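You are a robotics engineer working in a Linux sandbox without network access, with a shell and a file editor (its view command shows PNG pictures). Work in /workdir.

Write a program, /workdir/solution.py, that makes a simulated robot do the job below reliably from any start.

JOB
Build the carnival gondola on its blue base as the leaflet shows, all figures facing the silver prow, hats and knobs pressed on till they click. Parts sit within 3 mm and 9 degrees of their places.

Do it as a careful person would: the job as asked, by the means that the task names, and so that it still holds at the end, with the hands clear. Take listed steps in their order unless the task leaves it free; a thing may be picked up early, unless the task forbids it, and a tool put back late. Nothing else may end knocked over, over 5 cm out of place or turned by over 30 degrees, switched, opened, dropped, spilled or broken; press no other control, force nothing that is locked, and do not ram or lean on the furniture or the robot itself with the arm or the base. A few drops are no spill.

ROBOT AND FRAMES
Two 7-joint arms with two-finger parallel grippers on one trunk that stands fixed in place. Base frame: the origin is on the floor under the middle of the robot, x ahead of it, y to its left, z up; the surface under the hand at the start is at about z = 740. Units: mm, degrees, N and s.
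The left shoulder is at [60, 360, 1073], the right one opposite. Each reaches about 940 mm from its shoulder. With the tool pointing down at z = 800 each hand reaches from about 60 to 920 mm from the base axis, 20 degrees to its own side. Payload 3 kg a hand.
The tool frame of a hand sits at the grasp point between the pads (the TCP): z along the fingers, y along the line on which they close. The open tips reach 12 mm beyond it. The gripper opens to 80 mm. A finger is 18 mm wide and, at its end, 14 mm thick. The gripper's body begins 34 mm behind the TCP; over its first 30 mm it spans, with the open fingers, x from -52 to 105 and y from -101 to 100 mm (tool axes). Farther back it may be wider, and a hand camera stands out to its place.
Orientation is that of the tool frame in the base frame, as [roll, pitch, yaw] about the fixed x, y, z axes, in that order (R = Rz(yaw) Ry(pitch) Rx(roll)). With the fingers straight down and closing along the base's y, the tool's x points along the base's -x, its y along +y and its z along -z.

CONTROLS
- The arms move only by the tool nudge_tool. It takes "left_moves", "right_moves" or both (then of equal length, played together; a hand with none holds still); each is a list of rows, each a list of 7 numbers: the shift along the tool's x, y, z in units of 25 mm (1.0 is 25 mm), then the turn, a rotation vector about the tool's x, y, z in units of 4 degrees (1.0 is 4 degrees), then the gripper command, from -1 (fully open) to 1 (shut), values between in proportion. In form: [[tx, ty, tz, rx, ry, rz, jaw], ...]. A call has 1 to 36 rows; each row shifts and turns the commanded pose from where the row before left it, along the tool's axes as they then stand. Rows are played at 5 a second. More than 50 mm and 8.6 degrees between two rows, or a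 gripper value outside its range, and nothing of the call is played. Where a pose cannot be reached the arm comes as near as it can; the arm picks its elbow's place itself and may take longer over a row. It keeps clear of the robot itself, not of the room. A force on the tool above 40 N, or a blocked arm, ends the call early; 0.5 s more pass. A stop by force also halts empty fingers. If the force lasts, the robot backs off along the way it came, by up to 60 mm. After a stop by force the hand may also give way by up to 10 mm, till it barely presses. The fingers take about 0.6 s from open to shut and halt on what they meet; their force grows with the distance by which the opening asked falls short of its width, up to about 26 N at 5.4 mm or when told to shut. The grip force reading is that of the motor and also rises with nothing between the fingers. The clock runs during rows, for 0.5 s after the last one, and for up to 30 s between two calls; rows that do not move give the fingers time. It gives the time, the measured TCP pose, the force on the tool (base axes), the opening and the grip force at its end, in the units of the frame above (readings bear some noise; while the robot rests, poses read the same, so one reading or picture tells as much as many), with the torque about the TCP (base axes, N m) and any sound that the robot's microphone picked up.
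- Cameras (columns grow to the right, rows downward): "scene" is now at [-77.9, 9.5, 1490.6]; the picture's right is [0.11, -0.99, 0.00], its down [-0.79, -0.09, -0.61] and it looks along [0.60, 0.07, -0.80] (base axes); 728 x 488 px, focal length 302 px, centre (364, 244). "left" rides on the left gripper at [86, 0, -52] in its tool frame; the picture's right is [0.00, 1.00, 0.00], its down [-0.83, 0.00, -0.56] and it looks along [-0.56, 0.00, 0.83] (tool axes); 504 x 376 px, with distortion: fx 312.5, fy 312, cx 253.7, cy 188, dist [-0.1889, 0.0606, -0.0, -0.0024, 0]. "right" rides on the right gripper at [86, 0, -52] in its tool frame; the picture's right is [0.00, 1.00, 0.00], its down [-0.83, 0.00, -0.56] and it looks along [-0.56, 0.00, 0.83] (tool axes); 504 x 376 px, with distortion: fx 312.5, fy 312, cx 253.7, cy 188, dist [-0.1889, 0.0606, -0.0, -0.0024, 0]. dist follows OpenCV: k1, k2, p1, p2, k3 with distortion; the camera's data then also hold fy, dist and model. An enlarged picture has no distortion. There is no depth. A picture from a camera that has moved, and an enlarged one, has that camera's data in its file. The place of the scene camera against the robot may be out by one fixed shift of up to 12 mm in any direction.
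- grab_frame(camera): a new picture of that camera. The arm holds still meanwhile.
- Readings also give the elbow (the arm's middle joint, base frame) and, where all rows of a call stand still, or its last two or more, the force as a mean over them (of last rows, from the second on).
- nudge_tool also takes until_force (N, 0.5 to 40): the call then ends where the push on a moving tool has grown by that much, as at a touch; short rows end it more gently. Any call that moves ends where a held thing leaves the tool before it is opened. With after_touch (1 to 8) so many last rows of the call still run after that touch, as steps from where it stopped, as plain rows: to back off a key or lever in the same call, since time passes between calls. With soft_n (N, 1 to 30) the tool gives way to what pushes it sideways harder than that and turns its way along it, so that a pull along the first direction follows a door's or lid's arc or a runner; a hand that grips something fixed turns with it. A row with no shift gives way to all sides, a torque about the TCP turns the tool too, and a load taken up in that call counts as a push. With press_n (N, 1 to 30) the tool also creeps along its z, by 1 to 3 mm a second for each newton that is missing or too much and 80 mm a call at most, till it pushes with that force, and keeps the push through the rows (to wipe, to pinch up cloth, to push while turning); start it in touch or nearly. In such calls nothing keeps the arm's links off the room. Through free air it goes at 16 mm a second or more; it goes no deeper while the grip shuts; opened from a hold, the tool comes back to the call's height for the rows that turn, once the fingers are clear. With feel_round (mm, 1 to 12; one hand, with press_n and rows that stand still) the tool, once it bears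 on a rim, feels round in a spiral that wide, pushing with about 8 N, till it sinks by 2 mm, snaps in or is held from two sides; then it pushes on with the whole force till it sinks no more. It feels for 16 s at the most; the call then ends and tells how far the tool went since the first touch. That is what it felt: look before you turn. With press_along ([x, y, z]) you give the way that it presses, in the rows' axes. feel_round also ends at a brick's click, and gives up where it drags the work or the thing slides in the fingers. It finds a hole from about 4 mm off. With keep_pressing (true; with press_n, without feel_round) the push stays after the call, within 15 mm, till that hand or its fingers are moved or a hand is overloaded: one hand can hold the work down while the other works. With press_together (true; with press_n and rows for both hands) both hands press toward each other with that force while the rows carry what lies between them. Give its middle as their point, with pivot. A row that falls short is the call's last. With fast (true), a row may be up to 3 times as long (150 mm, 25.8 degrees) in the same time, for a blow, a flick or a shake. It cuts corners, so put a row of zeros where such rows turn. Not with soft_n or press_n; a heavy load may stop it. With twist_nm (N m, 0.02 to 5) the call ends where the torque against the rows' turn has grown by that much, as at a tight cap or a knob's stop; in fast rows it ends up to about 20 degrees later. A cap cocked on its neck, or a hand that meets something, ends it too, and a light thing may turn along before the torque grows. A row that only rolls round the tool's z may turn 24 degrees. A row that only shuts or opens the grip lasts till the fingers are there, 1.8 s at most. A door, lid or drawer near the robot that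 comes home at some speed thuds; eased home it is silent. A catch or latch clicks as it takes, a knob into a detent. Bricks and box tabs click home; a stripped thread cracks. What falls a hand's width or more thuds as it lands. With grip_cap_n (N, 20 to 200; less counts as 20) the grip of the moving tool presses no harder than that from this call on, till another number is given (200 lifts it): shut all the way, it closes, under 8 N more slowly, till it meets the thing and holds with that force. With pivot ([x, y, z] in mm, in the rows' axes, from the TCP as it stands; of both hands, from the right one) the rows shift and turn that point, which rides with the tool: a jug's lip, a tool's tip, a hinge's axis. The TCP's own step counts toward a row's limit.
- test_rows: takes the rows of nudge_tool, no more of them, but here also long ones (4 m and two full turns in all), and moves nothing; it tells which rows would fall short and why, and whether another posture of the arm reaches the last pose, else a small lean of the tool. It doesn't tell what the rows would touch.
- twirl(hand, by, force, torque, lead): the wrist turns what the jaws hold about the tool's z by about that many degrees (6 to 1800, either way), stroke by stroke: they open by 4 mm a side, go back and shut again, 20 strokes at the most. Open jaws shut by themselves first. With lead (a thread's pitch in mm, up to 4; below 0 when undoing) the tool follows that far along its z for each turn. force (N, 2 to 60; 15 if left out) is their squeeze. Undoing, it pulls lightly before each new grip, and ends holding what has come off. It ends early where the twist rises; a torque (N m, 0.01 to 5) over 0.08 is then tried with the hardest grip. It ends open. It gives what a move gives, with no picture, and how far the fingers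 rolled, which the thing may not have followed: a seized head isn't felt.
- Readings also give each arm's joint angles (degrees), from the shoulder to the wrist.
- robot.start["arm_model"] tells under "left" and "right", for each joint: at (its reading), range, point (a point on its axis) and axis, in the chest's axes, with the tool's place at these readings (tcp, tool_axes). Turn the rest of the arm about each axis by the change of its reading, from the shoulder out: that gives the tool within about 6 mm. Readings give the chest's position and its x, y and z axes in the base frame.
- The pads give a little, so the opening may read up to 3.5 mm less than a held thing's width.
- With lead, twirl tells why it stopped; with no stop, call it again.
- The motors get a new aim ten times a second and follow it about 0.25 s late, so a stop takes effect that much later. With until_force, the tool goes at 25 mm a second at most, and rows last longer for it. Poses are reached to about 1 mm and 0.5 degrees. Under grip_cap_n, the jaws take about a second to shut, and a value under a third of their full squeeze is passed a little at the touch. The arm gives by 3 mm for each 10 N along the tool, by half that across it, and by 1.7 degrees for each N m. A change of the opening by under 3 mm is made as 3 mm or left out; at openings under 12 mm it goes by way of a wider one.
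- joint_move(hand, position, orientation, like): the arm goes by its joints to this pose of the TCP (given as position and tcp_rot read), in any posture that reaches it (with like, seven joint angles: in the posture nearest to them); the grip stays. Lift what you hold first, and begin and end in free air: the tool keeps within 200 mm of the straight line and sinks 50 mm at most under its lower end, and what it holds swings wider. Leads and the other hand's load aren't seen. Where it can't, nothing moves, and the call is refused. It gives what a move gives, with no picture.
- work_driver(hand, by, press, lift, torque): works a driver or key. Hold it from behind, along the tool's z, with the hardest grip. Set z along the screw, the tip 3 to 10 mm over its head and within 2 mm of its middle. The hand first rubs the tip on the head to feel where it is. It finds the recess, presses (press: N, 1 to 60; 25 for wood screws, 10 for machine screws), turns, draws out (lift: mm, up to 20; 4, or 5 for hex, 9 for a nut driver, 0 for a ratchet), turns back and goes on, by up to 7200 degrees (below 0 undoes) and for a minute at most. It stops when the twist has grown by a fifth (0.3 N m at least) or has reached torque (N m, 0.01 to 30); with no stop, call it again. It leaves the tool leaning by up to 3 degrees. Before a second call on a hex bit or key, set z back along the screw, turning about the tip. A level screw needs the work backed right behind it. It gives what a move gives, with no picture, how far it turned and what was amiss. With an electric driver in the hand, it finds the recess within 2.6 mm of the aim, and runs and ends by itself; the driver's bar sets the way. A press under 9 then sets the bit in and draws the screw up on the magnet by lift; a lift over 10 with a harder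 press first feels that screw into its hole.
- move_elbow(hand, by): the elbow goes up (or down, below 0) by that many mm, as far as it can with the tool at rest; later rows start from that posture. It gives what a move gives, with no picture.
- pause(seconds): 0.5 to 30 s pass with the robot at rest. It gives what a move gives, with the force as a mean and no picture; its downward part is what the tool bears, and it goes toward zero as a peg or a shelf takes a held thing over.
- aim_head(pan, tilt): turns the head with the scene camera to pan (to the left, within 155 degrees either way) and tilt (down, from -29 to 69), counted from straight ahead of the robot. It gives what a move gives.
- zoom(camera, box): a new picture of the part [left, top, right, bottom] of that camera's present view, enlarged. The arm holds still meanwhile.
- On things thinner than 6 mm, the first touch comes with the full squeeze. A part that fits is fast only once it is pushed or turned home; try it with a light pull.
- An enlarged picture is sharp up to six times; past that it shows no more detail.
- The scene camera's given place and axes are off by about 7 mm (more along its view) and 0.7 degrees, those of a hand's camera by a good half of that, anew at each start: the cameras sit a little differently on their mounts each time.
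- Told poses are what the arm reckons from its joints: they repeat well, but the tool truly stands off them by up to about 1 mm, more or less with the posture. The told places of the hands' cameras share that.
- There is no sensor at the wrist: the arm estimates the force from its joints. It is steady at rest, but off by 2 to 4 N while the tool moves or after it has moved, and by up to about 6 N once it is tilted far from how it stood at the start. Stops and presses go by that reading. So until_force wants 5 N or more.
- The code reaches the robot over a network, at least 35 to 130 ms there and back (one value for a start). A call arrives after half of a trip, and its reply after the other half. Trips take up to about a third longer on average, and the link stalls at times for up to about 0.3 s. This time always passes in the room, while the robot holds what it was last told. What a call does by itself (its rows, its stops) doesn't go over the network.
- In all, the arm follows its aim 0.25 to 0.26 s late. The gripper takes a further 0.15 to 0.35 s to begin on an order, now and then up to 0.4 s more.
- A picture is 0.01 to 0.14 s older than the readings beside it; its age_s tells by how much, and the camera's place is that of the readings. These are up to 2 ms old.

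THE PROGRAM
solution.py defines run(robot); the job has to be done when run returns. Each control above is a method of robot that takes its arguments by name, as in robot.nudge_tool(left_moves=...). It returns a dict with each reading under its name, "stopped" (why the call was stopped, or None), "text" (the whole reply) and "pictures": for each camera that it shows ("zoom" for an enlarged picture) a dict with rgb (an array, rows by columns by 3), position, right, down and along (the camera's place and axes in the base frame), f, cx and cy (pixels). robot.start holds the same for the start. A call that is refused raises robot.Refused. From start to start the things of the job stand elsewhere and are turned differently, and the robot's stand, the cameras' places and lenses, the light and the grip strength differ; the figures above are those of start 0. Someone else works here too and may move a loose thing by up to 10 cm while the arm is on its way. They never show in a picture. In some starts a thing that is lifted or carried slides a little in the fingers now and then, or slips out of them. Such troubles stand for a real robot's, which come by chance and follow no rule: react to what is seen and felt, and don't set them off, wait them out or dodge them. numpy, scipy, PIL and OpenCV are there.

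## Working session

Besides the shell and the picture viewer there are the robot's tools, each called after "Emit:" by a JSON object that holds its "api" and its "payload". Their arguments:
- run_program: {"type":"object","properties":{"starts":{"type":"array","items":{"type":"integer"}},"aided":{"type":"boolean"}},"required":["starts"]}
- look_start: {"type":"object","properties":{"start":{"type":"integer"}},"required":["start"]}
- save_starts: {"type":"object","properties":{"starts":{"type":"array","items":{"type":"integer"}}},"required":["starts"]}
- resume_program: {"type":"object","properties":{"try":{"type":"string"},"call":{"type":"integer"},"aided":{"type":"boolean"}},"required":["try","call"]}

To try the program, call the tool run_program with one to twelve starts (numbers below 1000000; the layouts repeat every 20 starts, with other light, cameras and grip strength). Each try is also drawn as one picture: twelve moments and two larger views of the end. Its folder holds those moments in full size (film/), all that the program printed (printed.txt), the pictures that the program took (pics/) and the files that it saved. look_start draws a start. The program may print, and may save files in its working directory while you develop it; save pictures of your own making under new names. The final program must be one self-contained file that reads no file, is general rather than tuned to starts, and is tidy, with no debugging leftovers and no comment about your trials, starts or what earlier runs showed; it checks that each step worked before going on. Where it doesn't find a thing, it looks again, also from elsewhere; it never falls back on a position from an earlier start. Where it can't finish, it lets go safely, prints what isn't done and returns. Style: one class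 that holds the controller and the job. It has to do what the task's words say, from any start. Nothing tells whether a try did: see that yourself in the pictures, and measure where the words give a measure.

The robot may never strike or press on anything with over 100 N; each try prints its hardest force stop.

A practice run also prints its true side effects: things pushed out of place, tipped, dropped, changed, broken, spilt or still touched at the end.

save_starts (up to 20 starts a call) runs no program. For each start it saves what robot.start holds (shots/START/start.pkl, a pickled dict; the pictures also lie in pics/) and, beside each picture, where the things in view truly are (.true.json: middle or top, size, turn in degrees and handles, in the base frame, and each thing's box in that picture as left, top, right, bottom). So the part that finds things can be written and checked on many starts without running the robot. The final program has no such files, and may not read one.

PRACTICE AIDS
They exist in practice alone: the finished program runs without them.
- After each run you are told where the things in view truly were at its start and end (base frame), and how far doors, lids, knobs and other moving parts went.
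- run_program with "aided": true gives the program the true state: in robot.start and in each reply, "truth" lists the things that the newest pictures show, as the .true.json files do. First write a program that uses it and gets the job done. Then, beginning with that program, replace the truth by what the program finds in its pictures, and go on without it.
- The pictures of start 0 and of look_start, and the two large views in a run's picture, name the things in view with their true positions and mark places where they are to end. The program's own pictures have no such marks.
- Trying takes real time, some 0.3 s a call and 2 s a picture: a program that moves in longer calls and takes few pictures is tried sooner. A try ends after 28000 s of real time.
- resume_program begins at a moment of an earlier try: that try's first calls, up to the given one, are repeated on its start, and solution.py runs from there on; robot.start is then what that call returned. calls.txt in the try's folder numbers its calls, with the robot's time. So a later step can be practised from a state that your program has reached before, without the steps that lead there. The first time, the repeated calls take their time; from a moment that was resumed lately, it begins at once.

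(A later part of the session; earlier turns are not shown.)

```bash
cd /workdir && sed -n 1,460p src/6_job.py
```

```text
# --------------------------------------------------------------------------------------------- job


class GondolaBuilder:
    def __init__(self, robot):
        self.robot, self.reading = robot, robot.start
        pictures = robot.start["pictures"]
        chest = frame(np.transpose(robot.start["chest axes"]), robot.start["chest position"])
        self.hands = [Record(name=name, arm=make_arm(robot.start["arm_model"][name], chest), lens=pictures[name],
                             mount=MOUNT, jaw=80.0, load=None, hold=None, tried=[]) for name in ("left", "right")]
        for hand, other in zip(self.hands, self.hands[::-1]):
            hand.aim, hand.other = self.tool(hand), other
        self.head = Record(name="scene", lens=pictures["scene"], camera=told_camera(pictures["scene"]))
        self.table = TABLE
        self.settled, self.current, self.last_seen, self.random = True, None, None, np.random.default_rng(0)
        self.parts = kit()
        self.base, self.board, self.leaflet, self.surroundings = (
            Record(name=name, mesh=mesh(shell, 20), pose=None, done=False)
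            for name, shell in (("base", base_shell()), ("board", board_shell()), ("leaflet", leaflet_shell()),
                                ("surroundings", surroundings_shell())))
        named = {thing.name: thing for thing in [self.base, *self.parts]}
        for part in self.parts:
            part.parent = named[part.parent]

    # readings

    def tool(self, hand):
        rotation = Rotation.from_euler("xyz", self.reading[hand.name + "_tcp_rot"], degrees=True)
        return frame(rotation.as_matrix(), self.reading[hand.name + "_position"])

    def joints(self, hand):
        return np.radians(self.reading[hand.name + "_joint angles"])

    def width(self, hand):
        return self.reading[hand.name + "_width"]

    def gripper(self, hand):
        """The bodies of the two fingers and of the palm."""
        shapes = [(FINGER, pose) for pose in finger_poses(self.width(hand))] + [(PALM, np.eye(4))]
        return [Record(name=(hand.name, k), mesh=shape, pose=self.tool(hand) @ pose) for k, (shape, pose) in enumerate(shapes)]

    def things(self, *left_out):
        """All that is known to stand on the table."""
        names = [thing.name for thing in (*left_out, *(hand.load for hand in self.hands)) if thing]
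        return [thing for thing in (self.base, self.board, self.leaflet, *self.parts)
                if thing.pose is not None and thing.name not in names]

    # moves

    def note(self, reading):
        self.reading, self.settled = reading, False
        if self.current and any(sound in reading["text"] for sound in ("snap", "click")):
            self.current.clicked = True
        for hand in self.hands:
            part = hand.load
            if part:
                part.pose = self.tool(hand) @ hand.hold
                if self.width(hand) < 1.5:
                    hand.load = None
                    self.forget(part)
                    raise RuntimeError(f"the {part.name} slipped out of the fingers")

    def forget(self, part):
        if self.last_seen is None:
            self.last_seen = middle_of(part)
        part.pose, part.measured = None, False

    def glide(self, hand, *legs, **options):
        """Moves the tool along straight legs, each a goal and the mm for a row. Tells whether it got there."""
        poses = [hand.aim]
        for goal, mm in legs:
            poses += line(poses[-1], goal, mm, min(mm, 6))
        for first in range(0, len(poses) - 1, 36):
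            stretch = poses[first:first + 37]
            rows = [[*(inv(a) @ b)[:3, 3] / 25, *np.degrees(turn_between(a, b)) / 4, 1 - hand.jaw / 40]
                    for a, b in zip(stretch, stretch[1:])]
            self.reading = self.robot.nudge_tool(**{hand.name + "_moves": np.array(rows).tolist()}, **options)
            stopped = self.reading["stopped"]
            hand.aim = self.tool(hand) if stopped else stretch[-1]
            self.note(self.reading)
            if stopped:
                return False
        return True

    def set_jaw(self, hand, width):
        if hand.jaw != min(width, 80.0):
            hand.jaw = min(width, 80.0)
            self.glide(hand, (hand.aim, 1), (hand.aim, 1))

    def route(self, hand, goal):
        """The lowest clear way across to a place over the goal: its poses, their postures and the room for the other arm."""
        arm, start = hand.arm, hand.aim
        heights = relief(self.things() + [self.surroundings] * (self.surroundings.pose is not None), 20, self.table + 52)
        points = np.vstack([PALM_PROBES[::5], finger_probes(self.width(hand))[::8]])
        if hand.load:
            points = np.vstack([points, apply(hand.hold, hand.load.mesh.skin[:500])])
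        (end,), (awkward,) = postures(arm, [goal])
        if np.isinf(awkward):
            return None
        for most in (headroom(arm, start, self.joints(hand)), np.inf):
            level, limits = min(start[2, 3], goal[2, 3]), (most, headroom(arm, goal, end))
            while level < self.table + 500:
                ends = np.array([shift(z=np.clip(level - pose[2, 3], 0, limit)) @ pose for pose, limit in zip((start, goal), limits)])
                poses, joints, passed = crossing(arm, ends, [self.joints(hand), end], level, 120 if hand.load else 320)
                short = 18 + max(sunk(heights, forward(arm, passed)[0], points).max(), arm_sunk(heights, arm, passed).max())
                if short <= 0:
                    room = arm_gaps(arm, passed, hand.other.arm, self.joints(hand.other))
                    return Record(poses=poses, joints=joints, crowded=room.min() < min(room[0] - 5, 10))
                level += max(short, 10)
        return None

    def swing(self, hand, pose, joints):
        """Moves the arm to a pose by its joints, or in a straight line if the robot finds no way for that."""
        angles = Rotation.from_matrix(pose[:3, :3]).as_euler("xyz", degrees=True)
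        try:
            self.reading = self.robot.joint_move(hand=hand.name, position=pose[:3, 3].tolist(), orientation=angles.tolist(),
                                                 like=np.degrees(joints).tolist())
        except self.robot.Refused:
            self.glide(hand, (pose, 20))
        else:
            hand.aim = self.tool(hand) if self.reading["stopped"] else pose
            self.note(self.reading)
        if self.reading["stopped"] or gap(self.tool(hand), pose)[0] > 12:
            raise RuntimeError(self.reading["stopped"] or "the arm fell short")

    def travel(self, hand, goal):
        """Takes the hand up as far as needed, across by its joints, and down to the goal."""
        route = self.route(hand, goal)
        if route and route.crowded and not hand.other.load:
            self.park(hand.other)
        if not route:
            raise RuntimeError("no clear way")
        if route.poses[0][2, 3] > hand.aim[2, 3] + 1:
            self.glide(hand, (route.poses[0], 15 if hand.load else 30))
        for pose, joints in zip(route.poses[1:], route.joints[1:]):
            self.swing(hand, pose, joints)
        if hand.aim[2, 3] > goal[2, 3] + 0.1 and not self.glide(hand, (goal, 12)):
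            raise RuntimeError(self.reading["stopped"])

    def park(self, hand):
        rest = shift(240, np.sign(hand.arm.points[0, 1]) * 660, self.table + 340) @ DOWN
        if gap(hand.aim, rest)[0] > 5:
            self.travel(hand, rest)

    # pictures

    def camera(self, eye):
        return eye.camera if eye is self.head else self.tool(eye) @ eye.mount

    def lens_pixels(self, eye, points):
        """Where points are in the plain picture of a camera."""
        local = apply(inv(self.camera(eye)), points)
        flat = np.clip(local[:, :2] / np.maximum(local[:, 2:], 1), -1.3, 1.3)
        k1, k2 = eye.lens.get("dist", (0, 0))[:2]
        square = (flat ** 2).sum(1, keepdims=True)
        return flat * (1 + k1 * square + k2 * square ** 2) * eye.lens["f"] + [eye.lens["cx"], eye.lens["cy"]]

    def picture(self, eye, points, enlarged=1.0):
        """A view of the points by the head or a hand, joined from several pictures if one is not enlarged enough."""
        if not self.settled:
            self.note(self.robot.pause(seconds=0.6))
            self.settled = True
        size = np.array(eye.lens["rgb"].shape[1::-1])
        pixels = self.lens_pixels(eye, points).clip(0, size)
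        low, high = pixels.min(0), pixels.max(0)
        box = np.ceil(size * np.clip(((high - low + 4) / size).max(), 1 / 6, 1 / enlarged))
        counts = np.where(enlarged > 1, 1 + np.ceil((high - low - box).clip(0) / (0.9 * box)), 1).astype(int)
        tiles = []
        for cell in np.ndindex(*counts):
            corner = (low + high - box) / 2 + 0.9 * box * (cell - (counts - 1) / 2)
            corner = corner.round().clip(0, size - box)
            reply = self.robot.zoom(camera=eye.name, box=np.r_[corner, corner + box].astype(int).tolist())
            tiles.append(reply["pictures"]["zoom"])
        f = tiles[0]["f"]
        starts = np.array([[-tile["cx"] * f / tile["f"], -tile["cy"] * f / tile["f"]] for tile in tiles])
        whole = np.max([start + size * f / tile["f"] for start, tile in zip(starts, tiles)], 0) - starts.min(0)
        rgb = np.zeros((*whole.round().astype(int)[::-1], 3), np.uint8)
        for start, tile in zip(starts - starts.min(0), tiles):
            factor = f / tile["f"]
            cv2.warpAffine(np.asarray(tile["rgb"], np.uint8), np.c_[factor * np.eye(2), start + (factor - 1) / 2],
                           rgb.shape[1::-1], rgb, borderMode=cv2.BORDER_TRANSPARENT)
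        grippers = {hand.name: self.gripper(hand) for hand in self.hands}
        scene = [self.base, self.board, self.leaflet, *self.parts, *grippers["left"], *grippers["right"]]
        return make_view(rgb, self.camera(eye), f, -starts.min(0) - 0.5, scene, eye=eye, grippers=grippers)

    def viewpoints(self, hand, target, rises, distances):
        """Clear poses from which the hand's camera looks down on the target at these angles, with their costs."""
        sight = hand.mount @ turn(x=-8)
        poses = np.array([shift(*target) @ turn(z=way) @ DOWN @ turn(y=rise - 48) @ shift(*-apply(sight, [0, 0, distance]))
                          for way in range(0, 360, 15) for rise in rises for distance in distances])
        joints, costs = postures(hand.arm, poses)
        heights = relief(self.things() + [self.surroundings], 20, self.table + 52)
        costs[np.maximum(sunk(heights, poses, np.r_[PALM_PROBES[::5], finger_probes(80)[::8]]),
                         arm_sunk(heights, hand.arm, joints)) > -22] = np.inf
        room = arm_gaps(hand.arm, joints, hand.other.arm, self.joints(hand.other))
        costs += np.where(room < 25, np.inf if hand.other.load else 1.0, 0) + 0.1 * np.abs(joints - self.joints(hand)).max(1)
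        return [(cost + repeats(hand, pose), pose) for cost, pose in zip(costs, poses) if np.isfinite(cost)]

    def take_stand(self, hands, target, rises, distances, drawback):
        """Takes one of the hands to where its camera has the least drawback, and returns that hand."""
        stands = [(cost + drawback((pose @ hand.mount)[:3, 3]), hand, pose)
                  for hand in hands for cost, pose in self.viewpoints(hand, target, rises, distances)]
        for _, hand, pose in sorted(stands, key=lambda stand: stand[0])[:25]:
            route = self.route(hand, pose)
            if route and not (route.crowded and hand.other.load):
                hand.tried.append(pose)
                self.travel(hand, pose)
                self.set_jaw(hand, 80)
                return hand
        raise RuntimeError("no place to look from")

    # getting ready

    def calibrate(self, hand):
        """Finds where the camera sits on the hand from pictures of the fingers."""
        def finger_views(width, groups, margin):
            self.set_jaw(hand, width)
            fingers = self.gripper(hand)
            return [self.picture(hand, np.vstack([around(fingers[k], margin) for k in group])) for group in groups]

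        def adjust(views, slack, reaches):
            fit(views, [], [(views, slack)], lambda view: view.grippers[hand.name][:2], reaches)
            hand.mount = inv(self.tool(hand)) @ views[0].camera

        view, = finger_views(30, [(0, 1)], 14)
        shell = sum((placed(pose, finger_shell()) for pose in finger_poses(self.width(hand))), [])
        view.scene, tool, axes = [], self.tool(hand), view.camera[:3, :3]
        poses = [shift(*depth * axes[:, 2]) @ tool for depth in range(-18, 19, 3)]
        _, pose = seek([view], Record(name="fingers", mesh=mesh(shell)), poses, grid(0.7, 18, 18, 0) @ axes.T, 1.5)[0]
        view.camera = tool @ inv(pose) @ view.camera
        adjust([view], leeway(3, 0.2), (2, 1.5, 1, 0.6, 0.4))
        views = finger_views(4, [(0, 1)], 1) + finger_views(42, [(0,), (1,)], 1) + finger_views(80, [(0,), (1,)], 1)
        adjust(views, leeway(2, 0.5), (1, 0.7, 0.5, 0.3, 0.2, 0.15, 0.15))
        return np.mean([max(edge_match(view, finger) for finger in view.grippers[hand.name][:2]) for view in views])

    def find_base(self):
        """Finds the base with the head, if need be with the arms out of the way and the head turned."""
        for pan in (0, 30, -30, None):
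            view = self.picture(self.head, [[x, y, self.table] for x in (250, 1000) for y in (-450, 450)])
            pose = blue_slab(view)
            if pose is not None:
                break
            if pan is None:
                raise RuntimeError("the base is not to be seen")
            for hand in self.hands:
                self.park(hand)
            self.note(self.robot.aim_head(pan=pan, tilt=52))
            self.head.camera = told_camera(self.robot.grab_frame(camera="scene")["pictures"]["scene"])
        both = Record(name="base", mesh=BASE_ON_BOARD)
        sight = unit(pose[:3, 3] - view.camera[:3, 3])
        poses = [shift(*depth * sight) @ pose @ turn(z=way + more)
                 for depth in range(-40, 41, 10) for way in (0, 180) for more in range(-3, 4)]
        guesses = [body_at(both, pose) for _, pose in seek([view], both, poses, grid(3, 24, 24, 0), 0.3)[:3]]
        for guess in guesses:
            fit([view], [(guess, leeway(10, [1, 1, 3]))], reaches=np.geomspace(8, 2, 8))
        view.base = max(guesses, key=lambda guess: edge_match(view, guess)).pose
        self.set_base(view.base)
        return view

    def set_base(self, pose):
        self.base.pose = self.board.pose = self.surroundings.pose = shift(*pose[:3, 3]) @ turn(z=np.degrees(np.arctan2(pose[1, 0], pose[0, 0])))

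    def view_base(self, hand):
        """Calibrates the camera of a hand over the base and returns its view of it."""
        side = np.sign(hand.arm.points[0, 1])
        self.park(hand.other)
        for x, y in ((-20, 90), (-110, 60), (-70, 180)):
            self.travel(hand, shift(*self.base.pose[:3, 3] + [x, side * y, 260]) @ turn(z=-90 * side) @ DOWN @ turn(y=30))
            hand.mount = MOUNT
            match = self.calibrate(hand)
            print("calib", match)  #D
            if match > 0.4:
                return self.picture(hand, around(self.base, 20))
        raise RuntimeError(f"the {hand.name} camera does not show the fingers as it should")

    def get_ready(self):
        """Measures the base with both hands, and by it where the head's camera stands."""
        overview = self.find_base()
        views = [self.view_base(hand) for hand in self.hands]
        guess = Record(name="base", mesh=BASE_ON_BOARD, pose=self.base.pose)
        for view in views:
            view.scene = view.grippers[view.eye.name]
        poses = [shift(z=z) @ guess.pose @ turn(z=way) for z in range(-24, 25, 8) for way in (-1.5, 0, 1.5)]
        _, guess.pose = seek(views, guess, poses, grid(2, 30, 30, 4), 0.5)[0]
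        fit(views, [(guess, leeway(5, [0.02, 0.02, 1]))], [([view], STAND) for view in views], reaches=np.geomspace(6, 1, 10))
        print("base", guess.pose[:3, 3], np.array([edge_match(view, guess) for view in views]))  #D
        if min(edge_match(view, guess) for view in views) < 0.35:
            raise RuntimeError("the base is not clearly to be seen")
        self.set_base(guess.pose)
        self.table = self.base.pose[2, 3] - 26.8
        overview.camera = self.base.pose @ inv(overview.base) @ overview.camera
        fit([overview], [], [([overview], leeway(12, 1))], lambda view: [self.base, self.board], np.geomspace(8, 2, 6))
        self.head.camera, self.base.done = overview.camera, True

    # finding the parts

    def find_leaflet(self):
        view = self.picture(self.head, apply(self.base.pose, [(x, y, z) for x in (-350, 350) for y, z in ((120, -27), (420, 260))]))
        poses = [self.base.pose @ shift(0, 200, -27) @ turn(z=way) for way in range(60, 121, 2)]
        _, self.leaflet.pose = seek([view], self.leaflet, poses, grid(3, 200, 100, 0) @ self.base.pose[:3, :3].T, 0.25)[0]
        fit([view], [(self.leaflet, leeway([8, 8, 0.1], [0.02, 0.02, 2]))], reaches=np.geomspace(10, 2, 6))

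    def ground(self, part):
        return relief([thing for thing in self.things(part) if thing.name in ("board", "base", "hull")], 0, self.table)

    def free_areas(self, view):
        """The pixels of a view that show nothing known: first on the table, then in the hull."""
        x, y, _ = apply(inv(self.base.pose), on_level(view, 4 * np.indices(view.size // 4).T, self.table + 15)).T
        table = cv2.resize(np.uint8((x > -580) & (x < 440) & (y > -290) & (y < 330)).T, view.rgb.shape[1::-1])
        hulls = [thing for thing in self.things() if thing.name == "hull"]
        others = self.things(self.base, self.board, *hulls) + [body for hand in self.hands for body in self.gripper(hand)]
        known = silhouette(view, *others) | (paint_map(view.rgb, "water") > 0.5)
        for body in [self.board, *hulls]:
            known[tuple(outline(view, body, 20000)[1].round().astype(int).T[::-1])] = 1
        known, hull = (cv2.dilate(mask, np.ones((5, 5))) for mask in (known, silhouette(view, *hulls)))
        return table > (known | hull), hull > known

    def candidates(self, view, part):
        """Likenesses and poses of what could be the part in a view, the likeliest places first."""
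        eye, view = view.eye, shrunk(view, on_level(view, view.size / 2, self.table), 600, 1.4)
        places = [self.base.pose @ shift(*HOLDERS[part.name], -12)] if part.name in HOLDERS else []
        if part.parent.done and part.views:
            places.append(part.parent.pose @ part.seat)
        for pose in places:
            yield from fitted([view], part, seek([view], part, [pose], grid(1, 5, 5, 0), density_for(part)), 1)
        for free in self.free_areas(view):
            for place in sightings(view, part, free, self.ground(part)):
                reach = 8 + 1.4 * part.mesh.radius
                close = view if eye is self.head else self.picture(eye, place + circle(reach, 0))
                yield resting_at(close, part, place, self.ground(part), eye is not self.head)

    def spot(self, view, parts):
        """Looks all over a view for those of the parts whose places are not known, the large ones first."""
        for part in sorted(parts, key=lambda part: -part.mesh.radius):
            if part.pose is None:
                found = [(FAINTLY - 0.06 * (view.eye is self.head), None)]
                for score, pose in self.candidates(view, part):
                    if all(np.linalg.norm(apply(pose, part.mesh.middle) - miss) > 15 for _, miss, _, _ in part.misses):
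                        found.append((score, pose))
                    if found[-1][0] > (CLEARLY + FAIRLY) / 2:
                        break
                print("   spot", part.name, np.array([score for score, _ in found[1:]]))  #D
                part.pose = best(found)[1]

    def blocked(self, eye, points, *left_out):
        """The share of the points that things on the table or a loaded hand hide from the eye."""
        loaded = [hand for hand in self.hands if hand.load]
        if any(behind_arm(hand.arm, self.joints(hand), eye, points.mean(0)) for hand in loaded):
            return 1.0
        return hidden(eye, points, self.things(*left_out) + [body for hand in loaded for body in self.gripper(hand)]).mean()

    def mistaken(self, part, pose):
        """Whether what was taken for a part in this pose is a piece of another, which is at least as large."""
        others = [other for other in self.parts if (other.measured or other.done) and other.mesh.radius >= part.mesh.radius
                  and other.name not in ("hull", "seat", part.name, part.parent.name)]
        return any(encloses(other, apply(pose, part.mesh.middle)) for other in others)

    def inspect(self, parts):
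        """Measures parts from two or three sides with the cameras on the hands."""
        def drawback(part, eye):
            middle = middle_of(part)
            points = apply(part.pose, part.mesh.skin[part.mesh.skin[:, 2] > part.depth][:32]) + circle(5, 3, sides=32)
            sameness = sum(max(0, 1 - angle(eye - middle, view.camera[:3, 3] - middle) / 50) for view in part.views)
            return 5 * self.blocked(eye, points, part) + 4 * sameness + 8 * max(0, 0.4 - broadside(part, eye))

        def unusual(sight):
            return ((angle(sight, UP) - 37) / 22) ** 4 + (np.linalg.norm(sight) - 280) / 50

        def in_sight(hand, part):
            eye, pixels = self.camera(hand)[:3, 3], self.lens_pixels(hand, around(part, 12))
            return (np.linalg.norm(middle_of(part) - eye) < 380 and drawback(part, eye) < 1
                    and np.all((pixels > 0) & (pixels < np.array(hand.lens["rgb"].shape[1::-1]) * [1, 0.68])))

        for part in parts:
            part.views = []
        for part in sorted(parts, key=lambda part: -part.mesh.radius):
            for count in (2, 3):
                while len(part.views) < count:
                    hand = self.take_stand(self.hands, middle_of(part), (30, 45, 62, 78), (280, 380),
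                                           lambda eye: drawback(part, eye) + unusual(eye - middle_of(part)))
                    for other in parts:
                        if other is part or (len(other.views) < 2 and in_sight(hand, other)):
                            other.views.append(self.picture(hand, around(other, 14), 1.8))
                score, pose = recognise(part.views, part, 20, self.ground(part))
                print("   inspect", part.name, count, round(score, 2), pv(pose), "mistaken" * self.mistaken(part, pose))  #D
                score *= not self.mistaken(part, pose)
                if score > CLEARLY:
                    break
            if score > FAIRLY:
                part.pose, part.measured = pose, True
            else:
                part.misses.append((score, middle_of(part), pose, part.views))
                self.forget(part)
        for part in self.parts:
            if part.measured and not part.done and self.mistaken(part, part.pose):
                self.forget(part)

    def overviews(self):
        """Views of the table: twice that of the head, then from the hands, beginning where a part was last seen."""
        for hand in self.hands:
            self.park(hand)
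        if self.leaflet.pose is None:
            self.find_leaflet()
        corners = [(x, y, z) for x in (-540, 440) for y, z in ((-280, -27), (230, 20))]
        yield from 2 * [self.picture(self.head, apply(self.base.pose, corners), 4.5)]
        spots = apply(self.base.pose, [(x, y, -16) for x in (-360, -140, 80, 300) for y in (-140, 60)])
        first = spots[0] if self.last_seen is None else np.r_[self.last_seen[:2], spots[0, 2]]
        for target in sorted([first, first, *spots], key=lambda spot: np.linalg.norm(spot - first)):
            sight = [*self.random.normal(0, 0.3, 2), 1]
            hand = self.take_stand(self.hands, target, (65, 80), (340,), lambda eye: angle(eye - target, sight) / 10)
            yield self.picture(hand, target + oblong(280, 280, 0), 1.8)

    def locate(self, parts):
        """Measures the parts, searching the table for those that are not where they were thought to be.

        If the search shows a part nowhere clearly, it is taken to be where it was seen best."""
        for part in parts:
            part.misses = []
        overviews = self.overviews()
        while True:
            self.inspect([part for part in parts if part.pose is not None and not part.measured])
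            lost = [part for part in parts if not part.measured]
            view = lost and next(overviews, None)
            if not view:
                break
            self.spot(view, lost)
        for part in lost:
            part.searches += 1
            if not part.misses or best(part.misses)[0] < FAINTLY:
                raise RuntimeError(f"the {part.name} is not to be seen")
            _, _, part.pose, part.views = best(part.misses)
            part.measured = True
        self.last_seen = None

    # choosing a grip

    def reliefs(self, *left_out):
        things = self.things(*left_out) + [self.surroundings]
        return {margin: relief(things, margin, self.table) for margin in (1, 2, 4, 7, 12, 20)}

    def room(self, tool, grip, reliefs, inner=None):
        """The cost, the tool's pose and the opening with which a hand has room for a grip, or None.

        With inner, the reliefs without the part that is to be gripped, the tool may be set higher."""
        slack = grip.slack if inner else 0
        least = max(0, 1 + sunk((inner or reliefs)[1], [tool], finger_probes(grip.width + 3))[0])
        for cramp, spare, margin, palm_margin in OPENINGS if least <= slack else ():
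            rise = max(least, 1 + sunk(reliefs[margin], [tool], finger_probes(grip.width + spare))[0],
                       palm_margin / 2 + 2 + sunk(reliefs[palm_margin], [tool], PALM_PROBES)[0])
            if rise <= slack and grip.width + spare <= 80:
                return Record(cost=cramp + rise / 10, tool=shift(z=rise) @ tool, opening=grip.width + spare)
        return None

    def effort(self, hand, tools, reliefs):
        """How awkward it is for an arm to take each pose of the tool and to lift from it; infinite where it cannot."""
        joints, awkward = postures(hand.arm, tools)
        _, lifted = postures(hand.arm, shift(z=85) @ tools, joints)
        awkward += [slant(tool) + repeats(hand, tool) for tool in tools]
        return np.where(np.isinf(lifted) | (arm_sunk(reliefs[20], hand.arm, joints) > -12), np.inf, awkward)
```

```bash
cd /workdir && sed -n 461,920p src/6_job.py
```

```text
    def plan(self, part, goals, holds):
        """The best way for one hand to take a part to one of the goals with one of the holds, or None."""
        holds = [(tool, grip) for tool, grip in holds if handy(tool, 25) and handy(goals[0] @ inv(part.pose) @ tool, 12)]
        if not holds:
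            return None
        outer, inner = self.reliefs(), self.reliefs(part)
        picks = [(effort + grip.cost + 3 * abs(tool[2, 1]), slant(goals[0] @ inv(part.pose) @ tool), hand, tool, grip)
                 for hand in self.hands
                 for effort, (tool, grip) in zip(self.effort(hand, [tool for tool, _ in holds], outer), holds)]
        chosen = Record(cost=30)
        for cost, least, hand, tool, grip in sorted(picks, key=lambda pick: pick[0] + pick[1]):
            start = cost + least < chosen.cost - 0.15 and self.room(tool, grip, outer, inner)
            if not start or cost + least + start.cost > chosen.cost - 0.15:
                continue
            hold = inv(start.tool) @ part.pose
            tools = goals @ inv(hold)
            costs = cost + start.cost + self.effort(hand, tools, inner)
            for k in np.argsort(costs):
                end = costs[k] < chosen.cost - 0.1 and self.room(tools[k], grip, inner)
                if end and costs[k] + end.cost < chosen.cost:
                    chosen = Record(cost=costs[k] + end.cost, hand=hand, hold=hold, grip=grip,
                                    opening=start.opening, release=end.opening, goal=goals[k])
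        return chosen if chosen.cost < 30 else None

    def plan_direct(self, part):
        return self.plan(part, self.goals(part), fitting_holds(part))

    def free_places(self, part):
        """Places on the board with room round them, the roomiest first."""
        top = self.base.pose[2, 3] - 16
        heights = relief(self.things(part), 0, self.table)
        room = cv2.distanceTransform(np.uint8(heights < top + 1), cv2.DIST_L2, 3)
        places = apply(self.base.pose, grid(20, 340, 100, 0) + [0, -90, -16])
        worth = np.minimum(height_at(room, places) - part.mesh.radius, 110) - np.linalg.norm(places - [560, 0, top], axis=1) / 10
        chosen = []
        for place in places[np.argsort(-worth)]:
            if len(chosen) < 2 and all(np.linalg.norm(place - other) > 200 for other in chosen):
                chosen.append(place)
        return chosen

    def set_aside(self, part, pose):
        """Poses in which a part, tilted as in this pose, just touches the board at free places."""
        turned = frame(pose[:3, :3]) @ shift(*-part.mesh.middle)
        height = 0.7 - apply(turned, part.mesh.corners)[:, 2].min()
        return np.array([shift(*place + height * UP) @ turn(z=way) @ turned
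                         for place in self.free_places(part) for way in range(0, 360, 30)])

    def plan_upright(self, part):
        """A way to stand a part on its foot at a free place."""
        return part.name not in HOLDERS and self.plan(part, self.set_aside(part, np.eye(4)), fitting_holds(part))

    def plan_haul(self, part):
        """A way to lay a part at a free place, turned so that it can be gripped better."""
        options = []
        for pose in self.set_aside(part, part.pose):
            laid = Record(**{**vars(part), "pose": pose})
            onward = self.plan_direct(laid) or self.plan_upright(laid)
            if onward:
                options.append((onward.cost, pose[None]))
        holds = hauling_holds(part)
        plans = (self.plan(part, goals, holds) for _, goals in sorted(options, key=lambda option: option[0]))
        return next(filter(None, plans), None)

    def plan_clear(self, part):
        """A way to get a part away from what is round it."""
        return self.plan(part, self.set_aside(part, part.pose), hauling_holds(part))

    def approaches(self, hand, part, holds, outer, inner):
        """Plans for those of the holds on a part that a hand can take."""
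        efforts = self.effort(hand, [tool for tool, _ in holds], outer) if holds else []
        for effort, (tool, grip) in zip(efforts, holds):
            room = effort < 4 and self.room(tool, grip, outer, inner)
            if room:
                yield Record(cost=effort + grip.cost + room.cost, hand=hand, hold=inv(room.tool) @ part.pose, grip=grip,
                             opening=room.opening, release=room.opening, goal=part.pose)

    def meeting(self, lifting, seating, heights):
        """The easiest pose of a part before the base in which both hands can hold it, or None."""
        place = shift(self.base.pose[0, 3] - 90, 0, self.table + 200)
        poses = place @ ATTITUDES @ lifting.hold
        sides = [(poses @ inv(plan.hold))[:, 1:3, 2] * [np.sign(plan.hand.arm.points[0, 1]), 1] for plan in (lifting, seating)]
        poses = poses[np.all(np.hstack(sides) < 0.2, axis=1)]
        costs, joints = 0, []
        for plan in (lifting, seating):
            tools = poses @ inv(plan.hold)
            posture, awkward = postures(plan.hand.arm, tools)
            low = np.maximum(sunk(heights, tools, PALM_PROBES[::5]), arm_sunk(heights, plan.hand.arm, posture)) > -20
            costs += np.where(low, np.inf, awkward + postures(plan.hand.arm, tools @ shift(z=-APART), posture)[1])
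            joints += [plan.hand.arm, posture]
        room = arm_gaps(*joints, with_hands=False)
        costs += np.where(room < 10, np.inf, 20 / room.clip(1))
        return poses[costs.argmin()] if costs.min() < 8 else None

    def plan_handover(self, part):
        """A way to lift a part as it lies and to pass it to the other hand, which can then seat it."""
        outer, inner = self.reliefs(), self.reliefs(part)
        seated = [Record(**{**vars(part), "pose": goal}) for goal in self.goals(part)[::1 + part.symmetry // 5]]
        holds, pairs = hauling_holds(part), []
        for hand in self.hands:
            seatings = [plan for end in seated for plan in self.approaches(hand.other, end, fitting_holds(end), inner, inner)]
            pairs += itertools.product(self.approaches(hand, part, holds, outer, inner), seatings)
        options, heights = [], relief(self.things(part) + [self.surroundings], 20, self.table + 52)
        for lifting, seating in sorted(pairs, key=lambda pair: pair[0].cost + pair[1].cost):
            if len(options) < 25 and fingers_apart(lifting, seating):
                room = hands_gap(lifting, seating)
                options += [(lifting.cost + seating.cost + 15 / min(room, 16), lifting, seating)] * bool(room > 3)
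        for _, lifting, seating in sorted(options, key=lambda option: option[0]):
            lifting.goal, lifting.onward = self.meeting(lifting, seating, heights), seating
            if lifting.goal is not None:
                return lifting
        return None

    # handling

    def goals(self, part):
        return np.array(spins(part, part.parent.pose @ part.seat))

    def withdraw(self, hand, way, *legs):
        """Takes the hand one way, to distances from where it is, each with the mm for a row."""
        if not self.glide(hand, *((shift(*distance * way) @ hand.aim, mm) for distance, mm in legs)):
            raise RuntimeError(self.reading["stopped"])

    def grasp(self, part, plan, way, distance):
        """Brings the fingers round a part from a distance that way, and shuts them."""
        hand = plan.hand
        feel = 2.5 * (plan.grip.slack < 2)
        tool = shift(*-feel * way) @ part.pose @ inv(plan.hold)
        legs = (distance - 8, 4), (4 + feel, 4), (0, 1.2)
        if not self.glide(hand, *((shift(*left * way) @ tool, mm) for left, mm in legs), until_force=9):
            if gap(hand.aim, tool)[0] > 3 + feel:
                self.withdraw(hand, way, (distance, 4))
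                raise RuntimeError(f"the fingers met something beside the {part.name}")
            self.withdraw(hand, way, (0.6, 1))
        opening = hand.jaw
        self.set_jaw(hand, 0)
        print("   grip", self.width(hand), plan.grip.width, pv(inv(tool) @ self.tool(hand)))  #D
        if not 0.55 * plan.grip.width < self.width(hand) < plan.grip.width + 2.5:
            self.set_jaw(hand, opening)
            self.withdraw(hand, way, (distance, 4))
            raise RuntimeError(f"the fingers missed the {part.name}")
        hand.load, hand.hold, part.clicked = part, inv(self.tool(hand)) @ part.pose, False

    def pick(self, part, plan):
        hand, tool = plan.hand, part.pose @ inv(plan.hold)
        height = max(apply(part.pose, part.mesh.corners)[:, 2].max() + 22 - tool[2, 3], 30)
        part.measured = False
        hand.tried.append(tool)
        self.set_jaw(hand, plan.opening)
        self.travel(hand, shift(z=height) @ tool)
        view, guess = self.picture(hand, around(part, 5)), body_at(part, part.pose)
        fit([view, *part.views], [(guess, leeway([2, 2, 0.4], 2))], [([old], STAND) for old in part.views],
            reaches=np.geomspace(2.5, 0.25, 8))
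        print("   pregrasp", round(likeness([view], part, guess.pose), 2), middle_of(guess) - middle_of(part))  #D
        SHOW([view], [guess], "pre")  #D
        if likeness([view], part, guess.pose) < FAINTLY:
            raise RuntimeError(f"the {part.name} is not where it was")
        part.pose = nearest_spin(part, guess.pose, part.pose)
        self.grasp(part, plan, UP, height)
        self.withdraw(hand, UP, (18, 3), (height + 10, 10))

    def hand_over(self, part, lifting):
        """Passes a held part to the other hand and seats it with that."""
        giver, taker, seating = lifting.hand, lifting.hand.other, lifting.onward
        tool = lifting.goal @ inv(seating.hold)
        self.park(taker)
        self.set_jaw(taker, seating.grip.width + SPARE)
        self.travel(giver, lifting.goal @ inv(giver.hold))
        self.travel(taker, tool @ shift(z=-APART))
        try:
            self.glide(taker, (tool @ shift(z=-70), 12), (tool @ shift(z=-40), 5))
            if self.size_up([giver, taker], part, 9) < FAINTLY:
                raise RuntimeError(f"the {part.name} does not sit in the fingers as it should")
            giver.hold = inv(self.tool(giver)) @ inv(taker.drift) @ part.pose
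            part.pose = self.tool(giver) @ giver.hold
            self.grasp(part, seating, -(part.pose @ inv(seating.hold))[:3, 2], 40)
            self.release(giver, lifting.grip.width + SPARE, -giver.aim[:3, 2])
            self.withdraw(giver, -giver.aim[:3, 2], (APART - 30, 15))
        finally:
            self.withdraw(taker, -taker.aim[:3, 2], (60 if taker.load else APART - 40, 12))
        self.park(giver)
        self.insert(part, seating)

    def watch(self, hand, part, goal):
        """Takes the other hand to where it sees a held part and its seat from another side. Returns the eyes."""
        mouth = apply(goal, part.depth * UP)
        foot = part.mesh.skin[part.mesh.skin[:, 2] < 30][:30]
        points = np.vstack([apply(shift(z=part.depth + 8) @ goal, foot), apply(part.pose, foot), mouth + circle(6, 2)])

        def drawback(eye):
            aside = (1 - (unit((eye - mouth)[:2]) @ hand.aim[:2, 1]) ** 2) ** 2
            return (5 * self.blocked(eye, points) + 3 * aside + 8 * max(0, 0.4 - broadside(part, eye))
                    + np.linalg.norm(eye - mouth) / 250)

        try:
            return [hand, self.take_stand([hand.other], mouth + 10 * UP, (16, 23, 31, 40), (240, 310, 380, 450), drawback)]
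        except (RuntimeError, self.robot.Refused) as trouble:
            print("   no observer", trouble)  #D
            if not hand.load:
                raise
            return [hand]

    def size_up(self, eyes, part, slack, *parents):
        """Measures a part between the first hand's fingers, and its parent in the same pictures. Returns its likeness."""
        hand, tool, before = eyes[0], self.tool(eyes[0]), part.pose
        fingers = self.gripper(hand)[:2]
        joint = np.vstack([apply(part.pose, circle(14, part.depth)),
                           *(apply(parent.pose @ part.seat, circle(14, part.depth - 12)) for parent in parents)])
        whole = np.r_[joint, around(part, 6 + part.mesh.radius / 8), apply(tool, oblong(24, self.width(hand) + 30, 0))]
        regions = [whole, joint] if parents and 27 < part.mesh.radius < 100 else [whole]
        shots = [[self.picture(eye, region, 1.0 if eye is hand else 1.5) for region in regions] for eye in eyes]
        views, stands = sum(shots, []), [(group, leeway(1.5, 0.15)) for group in shots[1:]]
        if stands:
            fit(shots[1], [], stands, lambda view: [*fingers, *parents], np.geomspace(3, 0.8, 4))
        wide, density = [group[0] for group in shots], 1.5 * density_for(part)
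        poses = [tool @ turn(y=swing) @ inv(tool) @ before for swing in np.linspace(-3, 3, 13) * slack]
        ranked = seek(wide, part, poses, grid(1 / density, slack, 2, slack) @ tool[:3, :3].T, density)
        _, pose = best(fitted(wide, part, ranked, 2) + fitted(wide, part, [(0, before)], 1))
        part.pose = nearest_spin(part, pose, before)
        loose = [(part, leeway(2, 3))] + [(parent, leeway(2, 3 if part.clicks else [0.25, 0.25, 0.6])) for parent in parents]
        fit(views, loose, stands, lambda view: fingers, np.geomspace(2.5, 0.2, 9))
        eyes[-1].drift = views[-1].camera @ inv(self.camera(eyes[-1]))
        if hand.load:
            hand.hold = inv(tool) @ part.pose
        print("   size_up %.2f" % likeness(wide, part, part.pose), np.array([[edge_match(v, b) for v in views] for b in (part, *parents)]).ravel(), "moved", pv(inv(before) @ part.pose), "drift", apply(eyes[-1].drift, tool[:3, 3]) - tool[:3, 3],  #D
              *(x for parent in parents for x in ("rel", pv(inv(nearest_spin(part, parent.pose @ part.seat, part.pose)) @ part.pose), "par", pv(inv(part.parent.pose @ part.seat) @ parent.pose @ part.seat))))  #D
        SHOW(views, [part, *parents] + fingers, "%.2f" % likeness(wide, part, part.pose))  #D
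        return likeness(wide, part, part.pose)

    def insert(self, part, plan):
        """Lowers a held part onto its seat under both cameras, lets go, and looks whether it sits there."""
        hand, parent = plan.hand, body_at(part.parent, part.parent.pose)

        def above(height):
            goal = nearest_spin(part, parent.pose @ part.seat, plan.goal)
            return goal @ shift(z=height) @ inv(hand.hold)

        self.travel(hand, above(part.depth + 20))
        for _ in range(4):
            eyes = self.watch(hand, part, plan.goal)
            if self.size_up(eyes, part, 9, parent) < FAINTLY:
                raise RuntimeError(f"the {part.name} does not sit in the fingers as it should")
            self.glide(hand, (above(part.depth + 14), 3), (above(part.depth + 7), 2), until_force=10)
            self.size_up(eyes, part, 4, parent)
            self.glide(hand, (above(part.depth + 3), 1), (above(-0.5), 1), until_force=9)
            left = (inv(parent.pose @ part.seat) @ part.pose)[2, 3]
            print("   in", round(left, 2), pv(inv(above(0)) @ self.tool(hand)), self.reading[hand.name + "_wrist_force"])  #D
            if left < 3.2:
                break
            self.glide(hand, (above(part.depth + 16), 3))
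            parent.pose = part.parent.pose
        else:
            raise RuntimeError(f"the {part.name} does not go in")
        self.release(hand, plan.release, UP)
        part.pose = nearest_spin(part, parent.pose @ part.seat, part.pose)
        part.seated = self.size_up(eyes, part, 4, parent) > FAIRLY and is_seated(part, parent)
        print("   DONE" if part.seated else "   NOT DONE", part.name, "%.2f %.1f" % offset_from(part, part.pose, parent.pose @ part.seat), "t", self.reading["t"])  #D

    def press(self, part):
        """Presses on top of a part with a fingertip, harder each time, till it clicks."""
        top, reliefs = apply(part.pose, part.mesh.corners[:, 2].max() * UP), self.reliefs(part, part.parent)
        tools = [shift(*top) @ turn(z=way) @ DOWN @ shift(0, -5.5, -12) for way in range(0, 360, 15)]
        cramp = (8 + sunk(reliefs[7], tools, np.r_[PALM_PROBES, finger_probes(0)])).clip(0)
        options = [(-cost - sum(gap(hand.aim, tool)) / 100, hand, tool)
                   for hand in self.hands for cost, tool in zip(cramp + self.effort(hand, tools, reliefs), tools)]
        _, hand, tool = best(options)
        part.measured = False
        self.travel(hand, shift(z=18) @ tool)
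        self.set_jaw(hand, 0)
        self.glide(hand, (shift(z=4) @ tool, 3), (shift(z=-0.5) @ tool, 1), until_force=8)
        print("   touch", hand.name, pv(inv(tool) @ self.tool(hand)), self.reading[hand.name + "_wrist_force"])  #D
        for force in (12, 19, 25, 30):
            x, y, z = (inv(self.tool(hand)) @ tool)[:3, 3]
            if not part.clicked and z > -4:
                self.note(self.robot.nudge_tool(**{hand.name + "_moves": [[x / 125, y / 125, 0, 0, 0, 0, 1]] * 5}, press_n=force))
                print("   press", force, part.clicked, pv(inv(tool) @ self.tool(hand)), self.reading[hand.name + "_wrist_force"])  #D
        hand.aim = self.tool(hand)
        self.withdraw(hand, UP, (4, 1), (28, 6))

    def release(self, hand, opening, way):
        hand.load = None
        self.set_jaw(hand, opening)
        self.withdraw(hand, way, (10, 2.5), (28, 6))

    def set_down(self, part, plan):
        hand, tool = plan.hand, plan.goal @ inv(plan.hand.hold)
        self.travel(hand, shift(z=25) @ tool)
        self.glide(hand, (shift(z=6) @ tool, 3), (shift(z=-2) @ tool, 1), until_force=6)
        self.release(hand, plan.release, UP)
        part.measured = False

    def let_go(self, hand):
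        """Sets down what the hand holds at a free place."""
        part = hand.load
        if part:
            reliefs, goals = self.reliefs(), np.vstack([self.set_aside(part, pose) for pose in (part.pose, DOWN @ hand.hold)])
            opening = min(round(self.width(hand)) + SPARE, 80)
            rises = (4 + sunk(reliefs[7], goals @ inv(hand.hold), np.r_[PALM_PROBES, finger_probes(opening)])).clip(0)
            goals[:, 2, 3] += rises
            costs = self.effort(hand, goals @ inv(hand.hold), reliefs) + rises / 5
            self.set_down(part, Record(hand=hand, goal=goals[costs.argmin()], release=opening))

    def choose(self, part):
        """The plan and the action for the next move of a part. It may change roles with one that is just like it."""
        twins = [other for other in self.parts
                 if np.array_equal(other.mesh.corners, part.mesh.corners) and np.array_equal(other.mesh.paints, part.mesh.paints)
                 and other.measured and not other.done]
        for planner, action in ((self.plan_direct, self.insert), (self.plan_upright, self.set_down),
                                (self.plan_haul, self.set_down), (self.plan_handover, self.hand_over),
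                                (self.plan_clear, self.set_down)):
            for twin in twins:
                part.pose, part.views, twin.pose, twin.views = twin.pose, twin.views, part.pose, part.views
                plan = planner(part)
                if plan:
                    print("PLAN", part.name, planner.__name__[5:], plan.hand.name, round(plan.cost, 2), plan.opening, plan.release, "tilts",  #D
                          [round(angle((pose @ inv(plan.hold))[:3, 2], -UP)) for pose in (part.pose, plan.goal)], "call", self.robot.n)  #D
                    return plan, action
        part.measured = False
        raise RuntimeError(f"there is no way to grip the {part.name}")

    def add(self, part):
        """Takes a part to its seat, or to where it can be gripped for that."""
        for hand in self.hands:
            self.let_go(hand)
        self.current = part
        self.locate([part])
        part.seated = is_seated(part, part.parent)
        if not part.seated:
            plan, action = self.choose(part)
            self.pick(part, plan)
            action(part, plan)
        if part.seated and part.clicks and not part.clicked:
            self.press(part)
        part.done = part.seated and (part.clicked or not part.clicks)

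    def review(self):
        """Looks the gondola over from two sides. A part that is not to be seen on it no longer counts as done."""
        middle, views = apply(self.base.pose, [0, 20, 65]), []
        for side in (-1, 1):
            sight = self.base.pose[:3, :3] @ [0.45 * side, -1, 1]
            hand = self.take_stand(self.hands, middle, (35, 45, 55), (360,), lambda eye: angle(eye - middle, sight) / 5)
            views.append(self.picture(hand, apply(self.base.pose, np.r_[oblong(320, 110, 0), oblong(320, 110, 115)]), 2.5))
        for part in reversed(self.parts):
            if part.done and not any(other.done for other in self.parts if other.parent is part):
                scores = [fitted([view], part, seek([view], part, [part.pose], grid(1, 4, 4, 1), density_for(part)), 1)[0][0]
                          for view in views]
                print("   review", part.name, np.array(scores))  #D
                part.done, part.measured = max(scores) > FAIRLY, False
        SHOW(views, [part for part in self.parts if part.done] + [self.base])  #D

    def attempt(self, step, *arguments):
        try:
            step(*arguments)
        except (RuntimeError, self.robot.Refused) as trouble:
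            print("Trouble:", trouble)

    def add_all(self):
        for part in self.parts:
            for _ in range(8):
                if part.parent.done and not part.done and part.searches < 3:
                    self.attempt(self.add, part)
            for hand in self.hands:
                hand.tried = []
                self.attempt(self.let_go, hand)

    def build(self):
        for _ in range(3):
            if not self.base.done:
                self.attempt(self.get_ready)
        if self.base.done:
            self.attempt(self.locate, self.parts)
            self.add_all()
            self.attempt(self.review)
            self.add_all()
        for hand in self.hands:
            self.attempt(self.park, hand)
        missing = [part.name for part in self.parts if not part.done]
        print("Not in place: " + ", ".join(missing) if missing else "The gondola is built.")


def is_seated(part, parent):
    """Whether a part is on its seat. Hats and knobs may sway a little with what they sit on."""
    mouth = shift(z=part.depth)
    found, wanted = part.pose @ mouth, nearest_spin(part, parent.pose @ part.seat, part.pose) @ mouth
    sway, lean = (7, 9) if part.clicks else (2.7, 6)
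    return np.linalg.norm((found - wanted)[:3, 3] / [sway, sway, 2.7]) < 1 and gap(found, wanted)[1] < lean


def repeats(hand, tool):
    """How often a hand has been in about this pose for the present part. A retry should differ."""
    return sum(np.all(np.less(gap(tool, earlier), (25, 20))) for earlier in hand.tried)


def handy(tool, roll):
    """Whether a tool points down well enough and closes level to within so many degrees."""
    return tool[2, 2] < -np.cos(np.radians(68)) and abs(tool[2, 1]) < np.sin(np.radians(roll))


def slant(tool):
    return (angle(tool[:3, 2], -UP) / 40) ** 2


def fitting_holds(part):
    """Poses of the tool, each with its grip, with which a part can be put on its seat."""
    up = part.pose[2, :3]
    level = np.degrees(np.arctan2(up[1], up[0])) * (abs(up[2]) < 0.996)
    return [(part.pose @ shift(*grip.point) @ turn(z=way) @ DOWN @ turn(y=lean) @ shift(z=-2.6), grip)
            for grip in part.grips for way in grip.ways or level + np.arange(0, 360, 15)
            for lean in np.arange(-grip.lean, grip.lean + 1, 7.5)]


def hauling_holds(part):
    """Poses of the tool, each with its grip, that take a part from above however it lies."""
    cloud, weight = apply(part.pose, probes(part.mesh, 1.5)), apply(part.pose, part.mesh.skin.mean(0))
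    holds = []
    for way in range(0, 180, 10):
        axes = shift(*weight) @ turn(z=way)
        points = apply(inv(axes), cloud)
        for x in grid(6, min(0.7 * part.mesh.radius, 50), 0, 0)[:, 0]:
            between = points[np.abs(points[:, 0] - x) < 8]
            if len(between) < 20:
                continue
            (_, low, bottom), (_, high, top) = between.min(0), between.max(0)
            one, other = (between[np.abs(between[:, 1] - y) < 0.6][:, ::2] for y in (low, high))
            skew = np.linalg.norm(one[:, None] - other, axis=2).min() / (high - low)
            tip = max(min(one[:, 1].mean(), other[:, 1].mean()) - 9, bottom + 1, top - 38)
            slack = min(one[:, 1].max(), other[:, 1].max()) - 2 - tip
            askance = max(abs(one[:, 0].mean() - x), abs(other[:, 0].mean() - x))
            pointed = 10 / (2 + min(np.ptp(one[:, 0]), np.ptp(other[:, 0])))
            if skew < 0.5 and slack > 0:
                pinch = grip(None, round(high - low), None, 0, slack, 8 * skew + abs(x) / 30 + askance / 6 + pointed)
                holds += [(axes @ shift(x, (low + high) / 2, tip) @ turn(z=flip) @ on_tips(lean), pinch)
                          for flip in (0, 180) for lean in (0, -20, 20, -40, 40)]
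    return holds


@functools.lru_cache
def on_tips(lean):
    """The pose of a leaning tool whose fingertips stand at the origin."""
    tool = DOWN @ turn(y=lean)
    corners = apply(tool, FINGER.corners)
    lowest = corners[:, 2].min()
    return shift(-corners[corners[:, 2] < lowest + 2, 0].mean(), 0, -lowest) @ tool


def nearest_spin(part, pose, other):
    """Of the poses in which a part looks the same, the one that is least turned from another."""
    between = pose[:3, :3].T @ other[:3, :3]
    way = np.degrees(np.arctan2(between[1, 0] - between[0, 1], between[0, 0] + between[1, 1]))
    step = 360 / part.symmetry
    return pose @ turn(z=way if part.symmetry == ROUND else step * round(way / step))


# Ways to open the fingers round a part: the cost, the spare width, and the room left round fingers and palm.
OPENINGS = (0, 20, 7, 12), (0.3, 13, 4, 12), (0.8, 26, 2, 7), (1, 8, 2, 4), (2.5, 4, 1, 4)
APART = 150
BASE_ON_BOARD = mesh(base_shell() + board_shell(), 20)


def run(robot):
    GondolaBuilder(robot).build()
```

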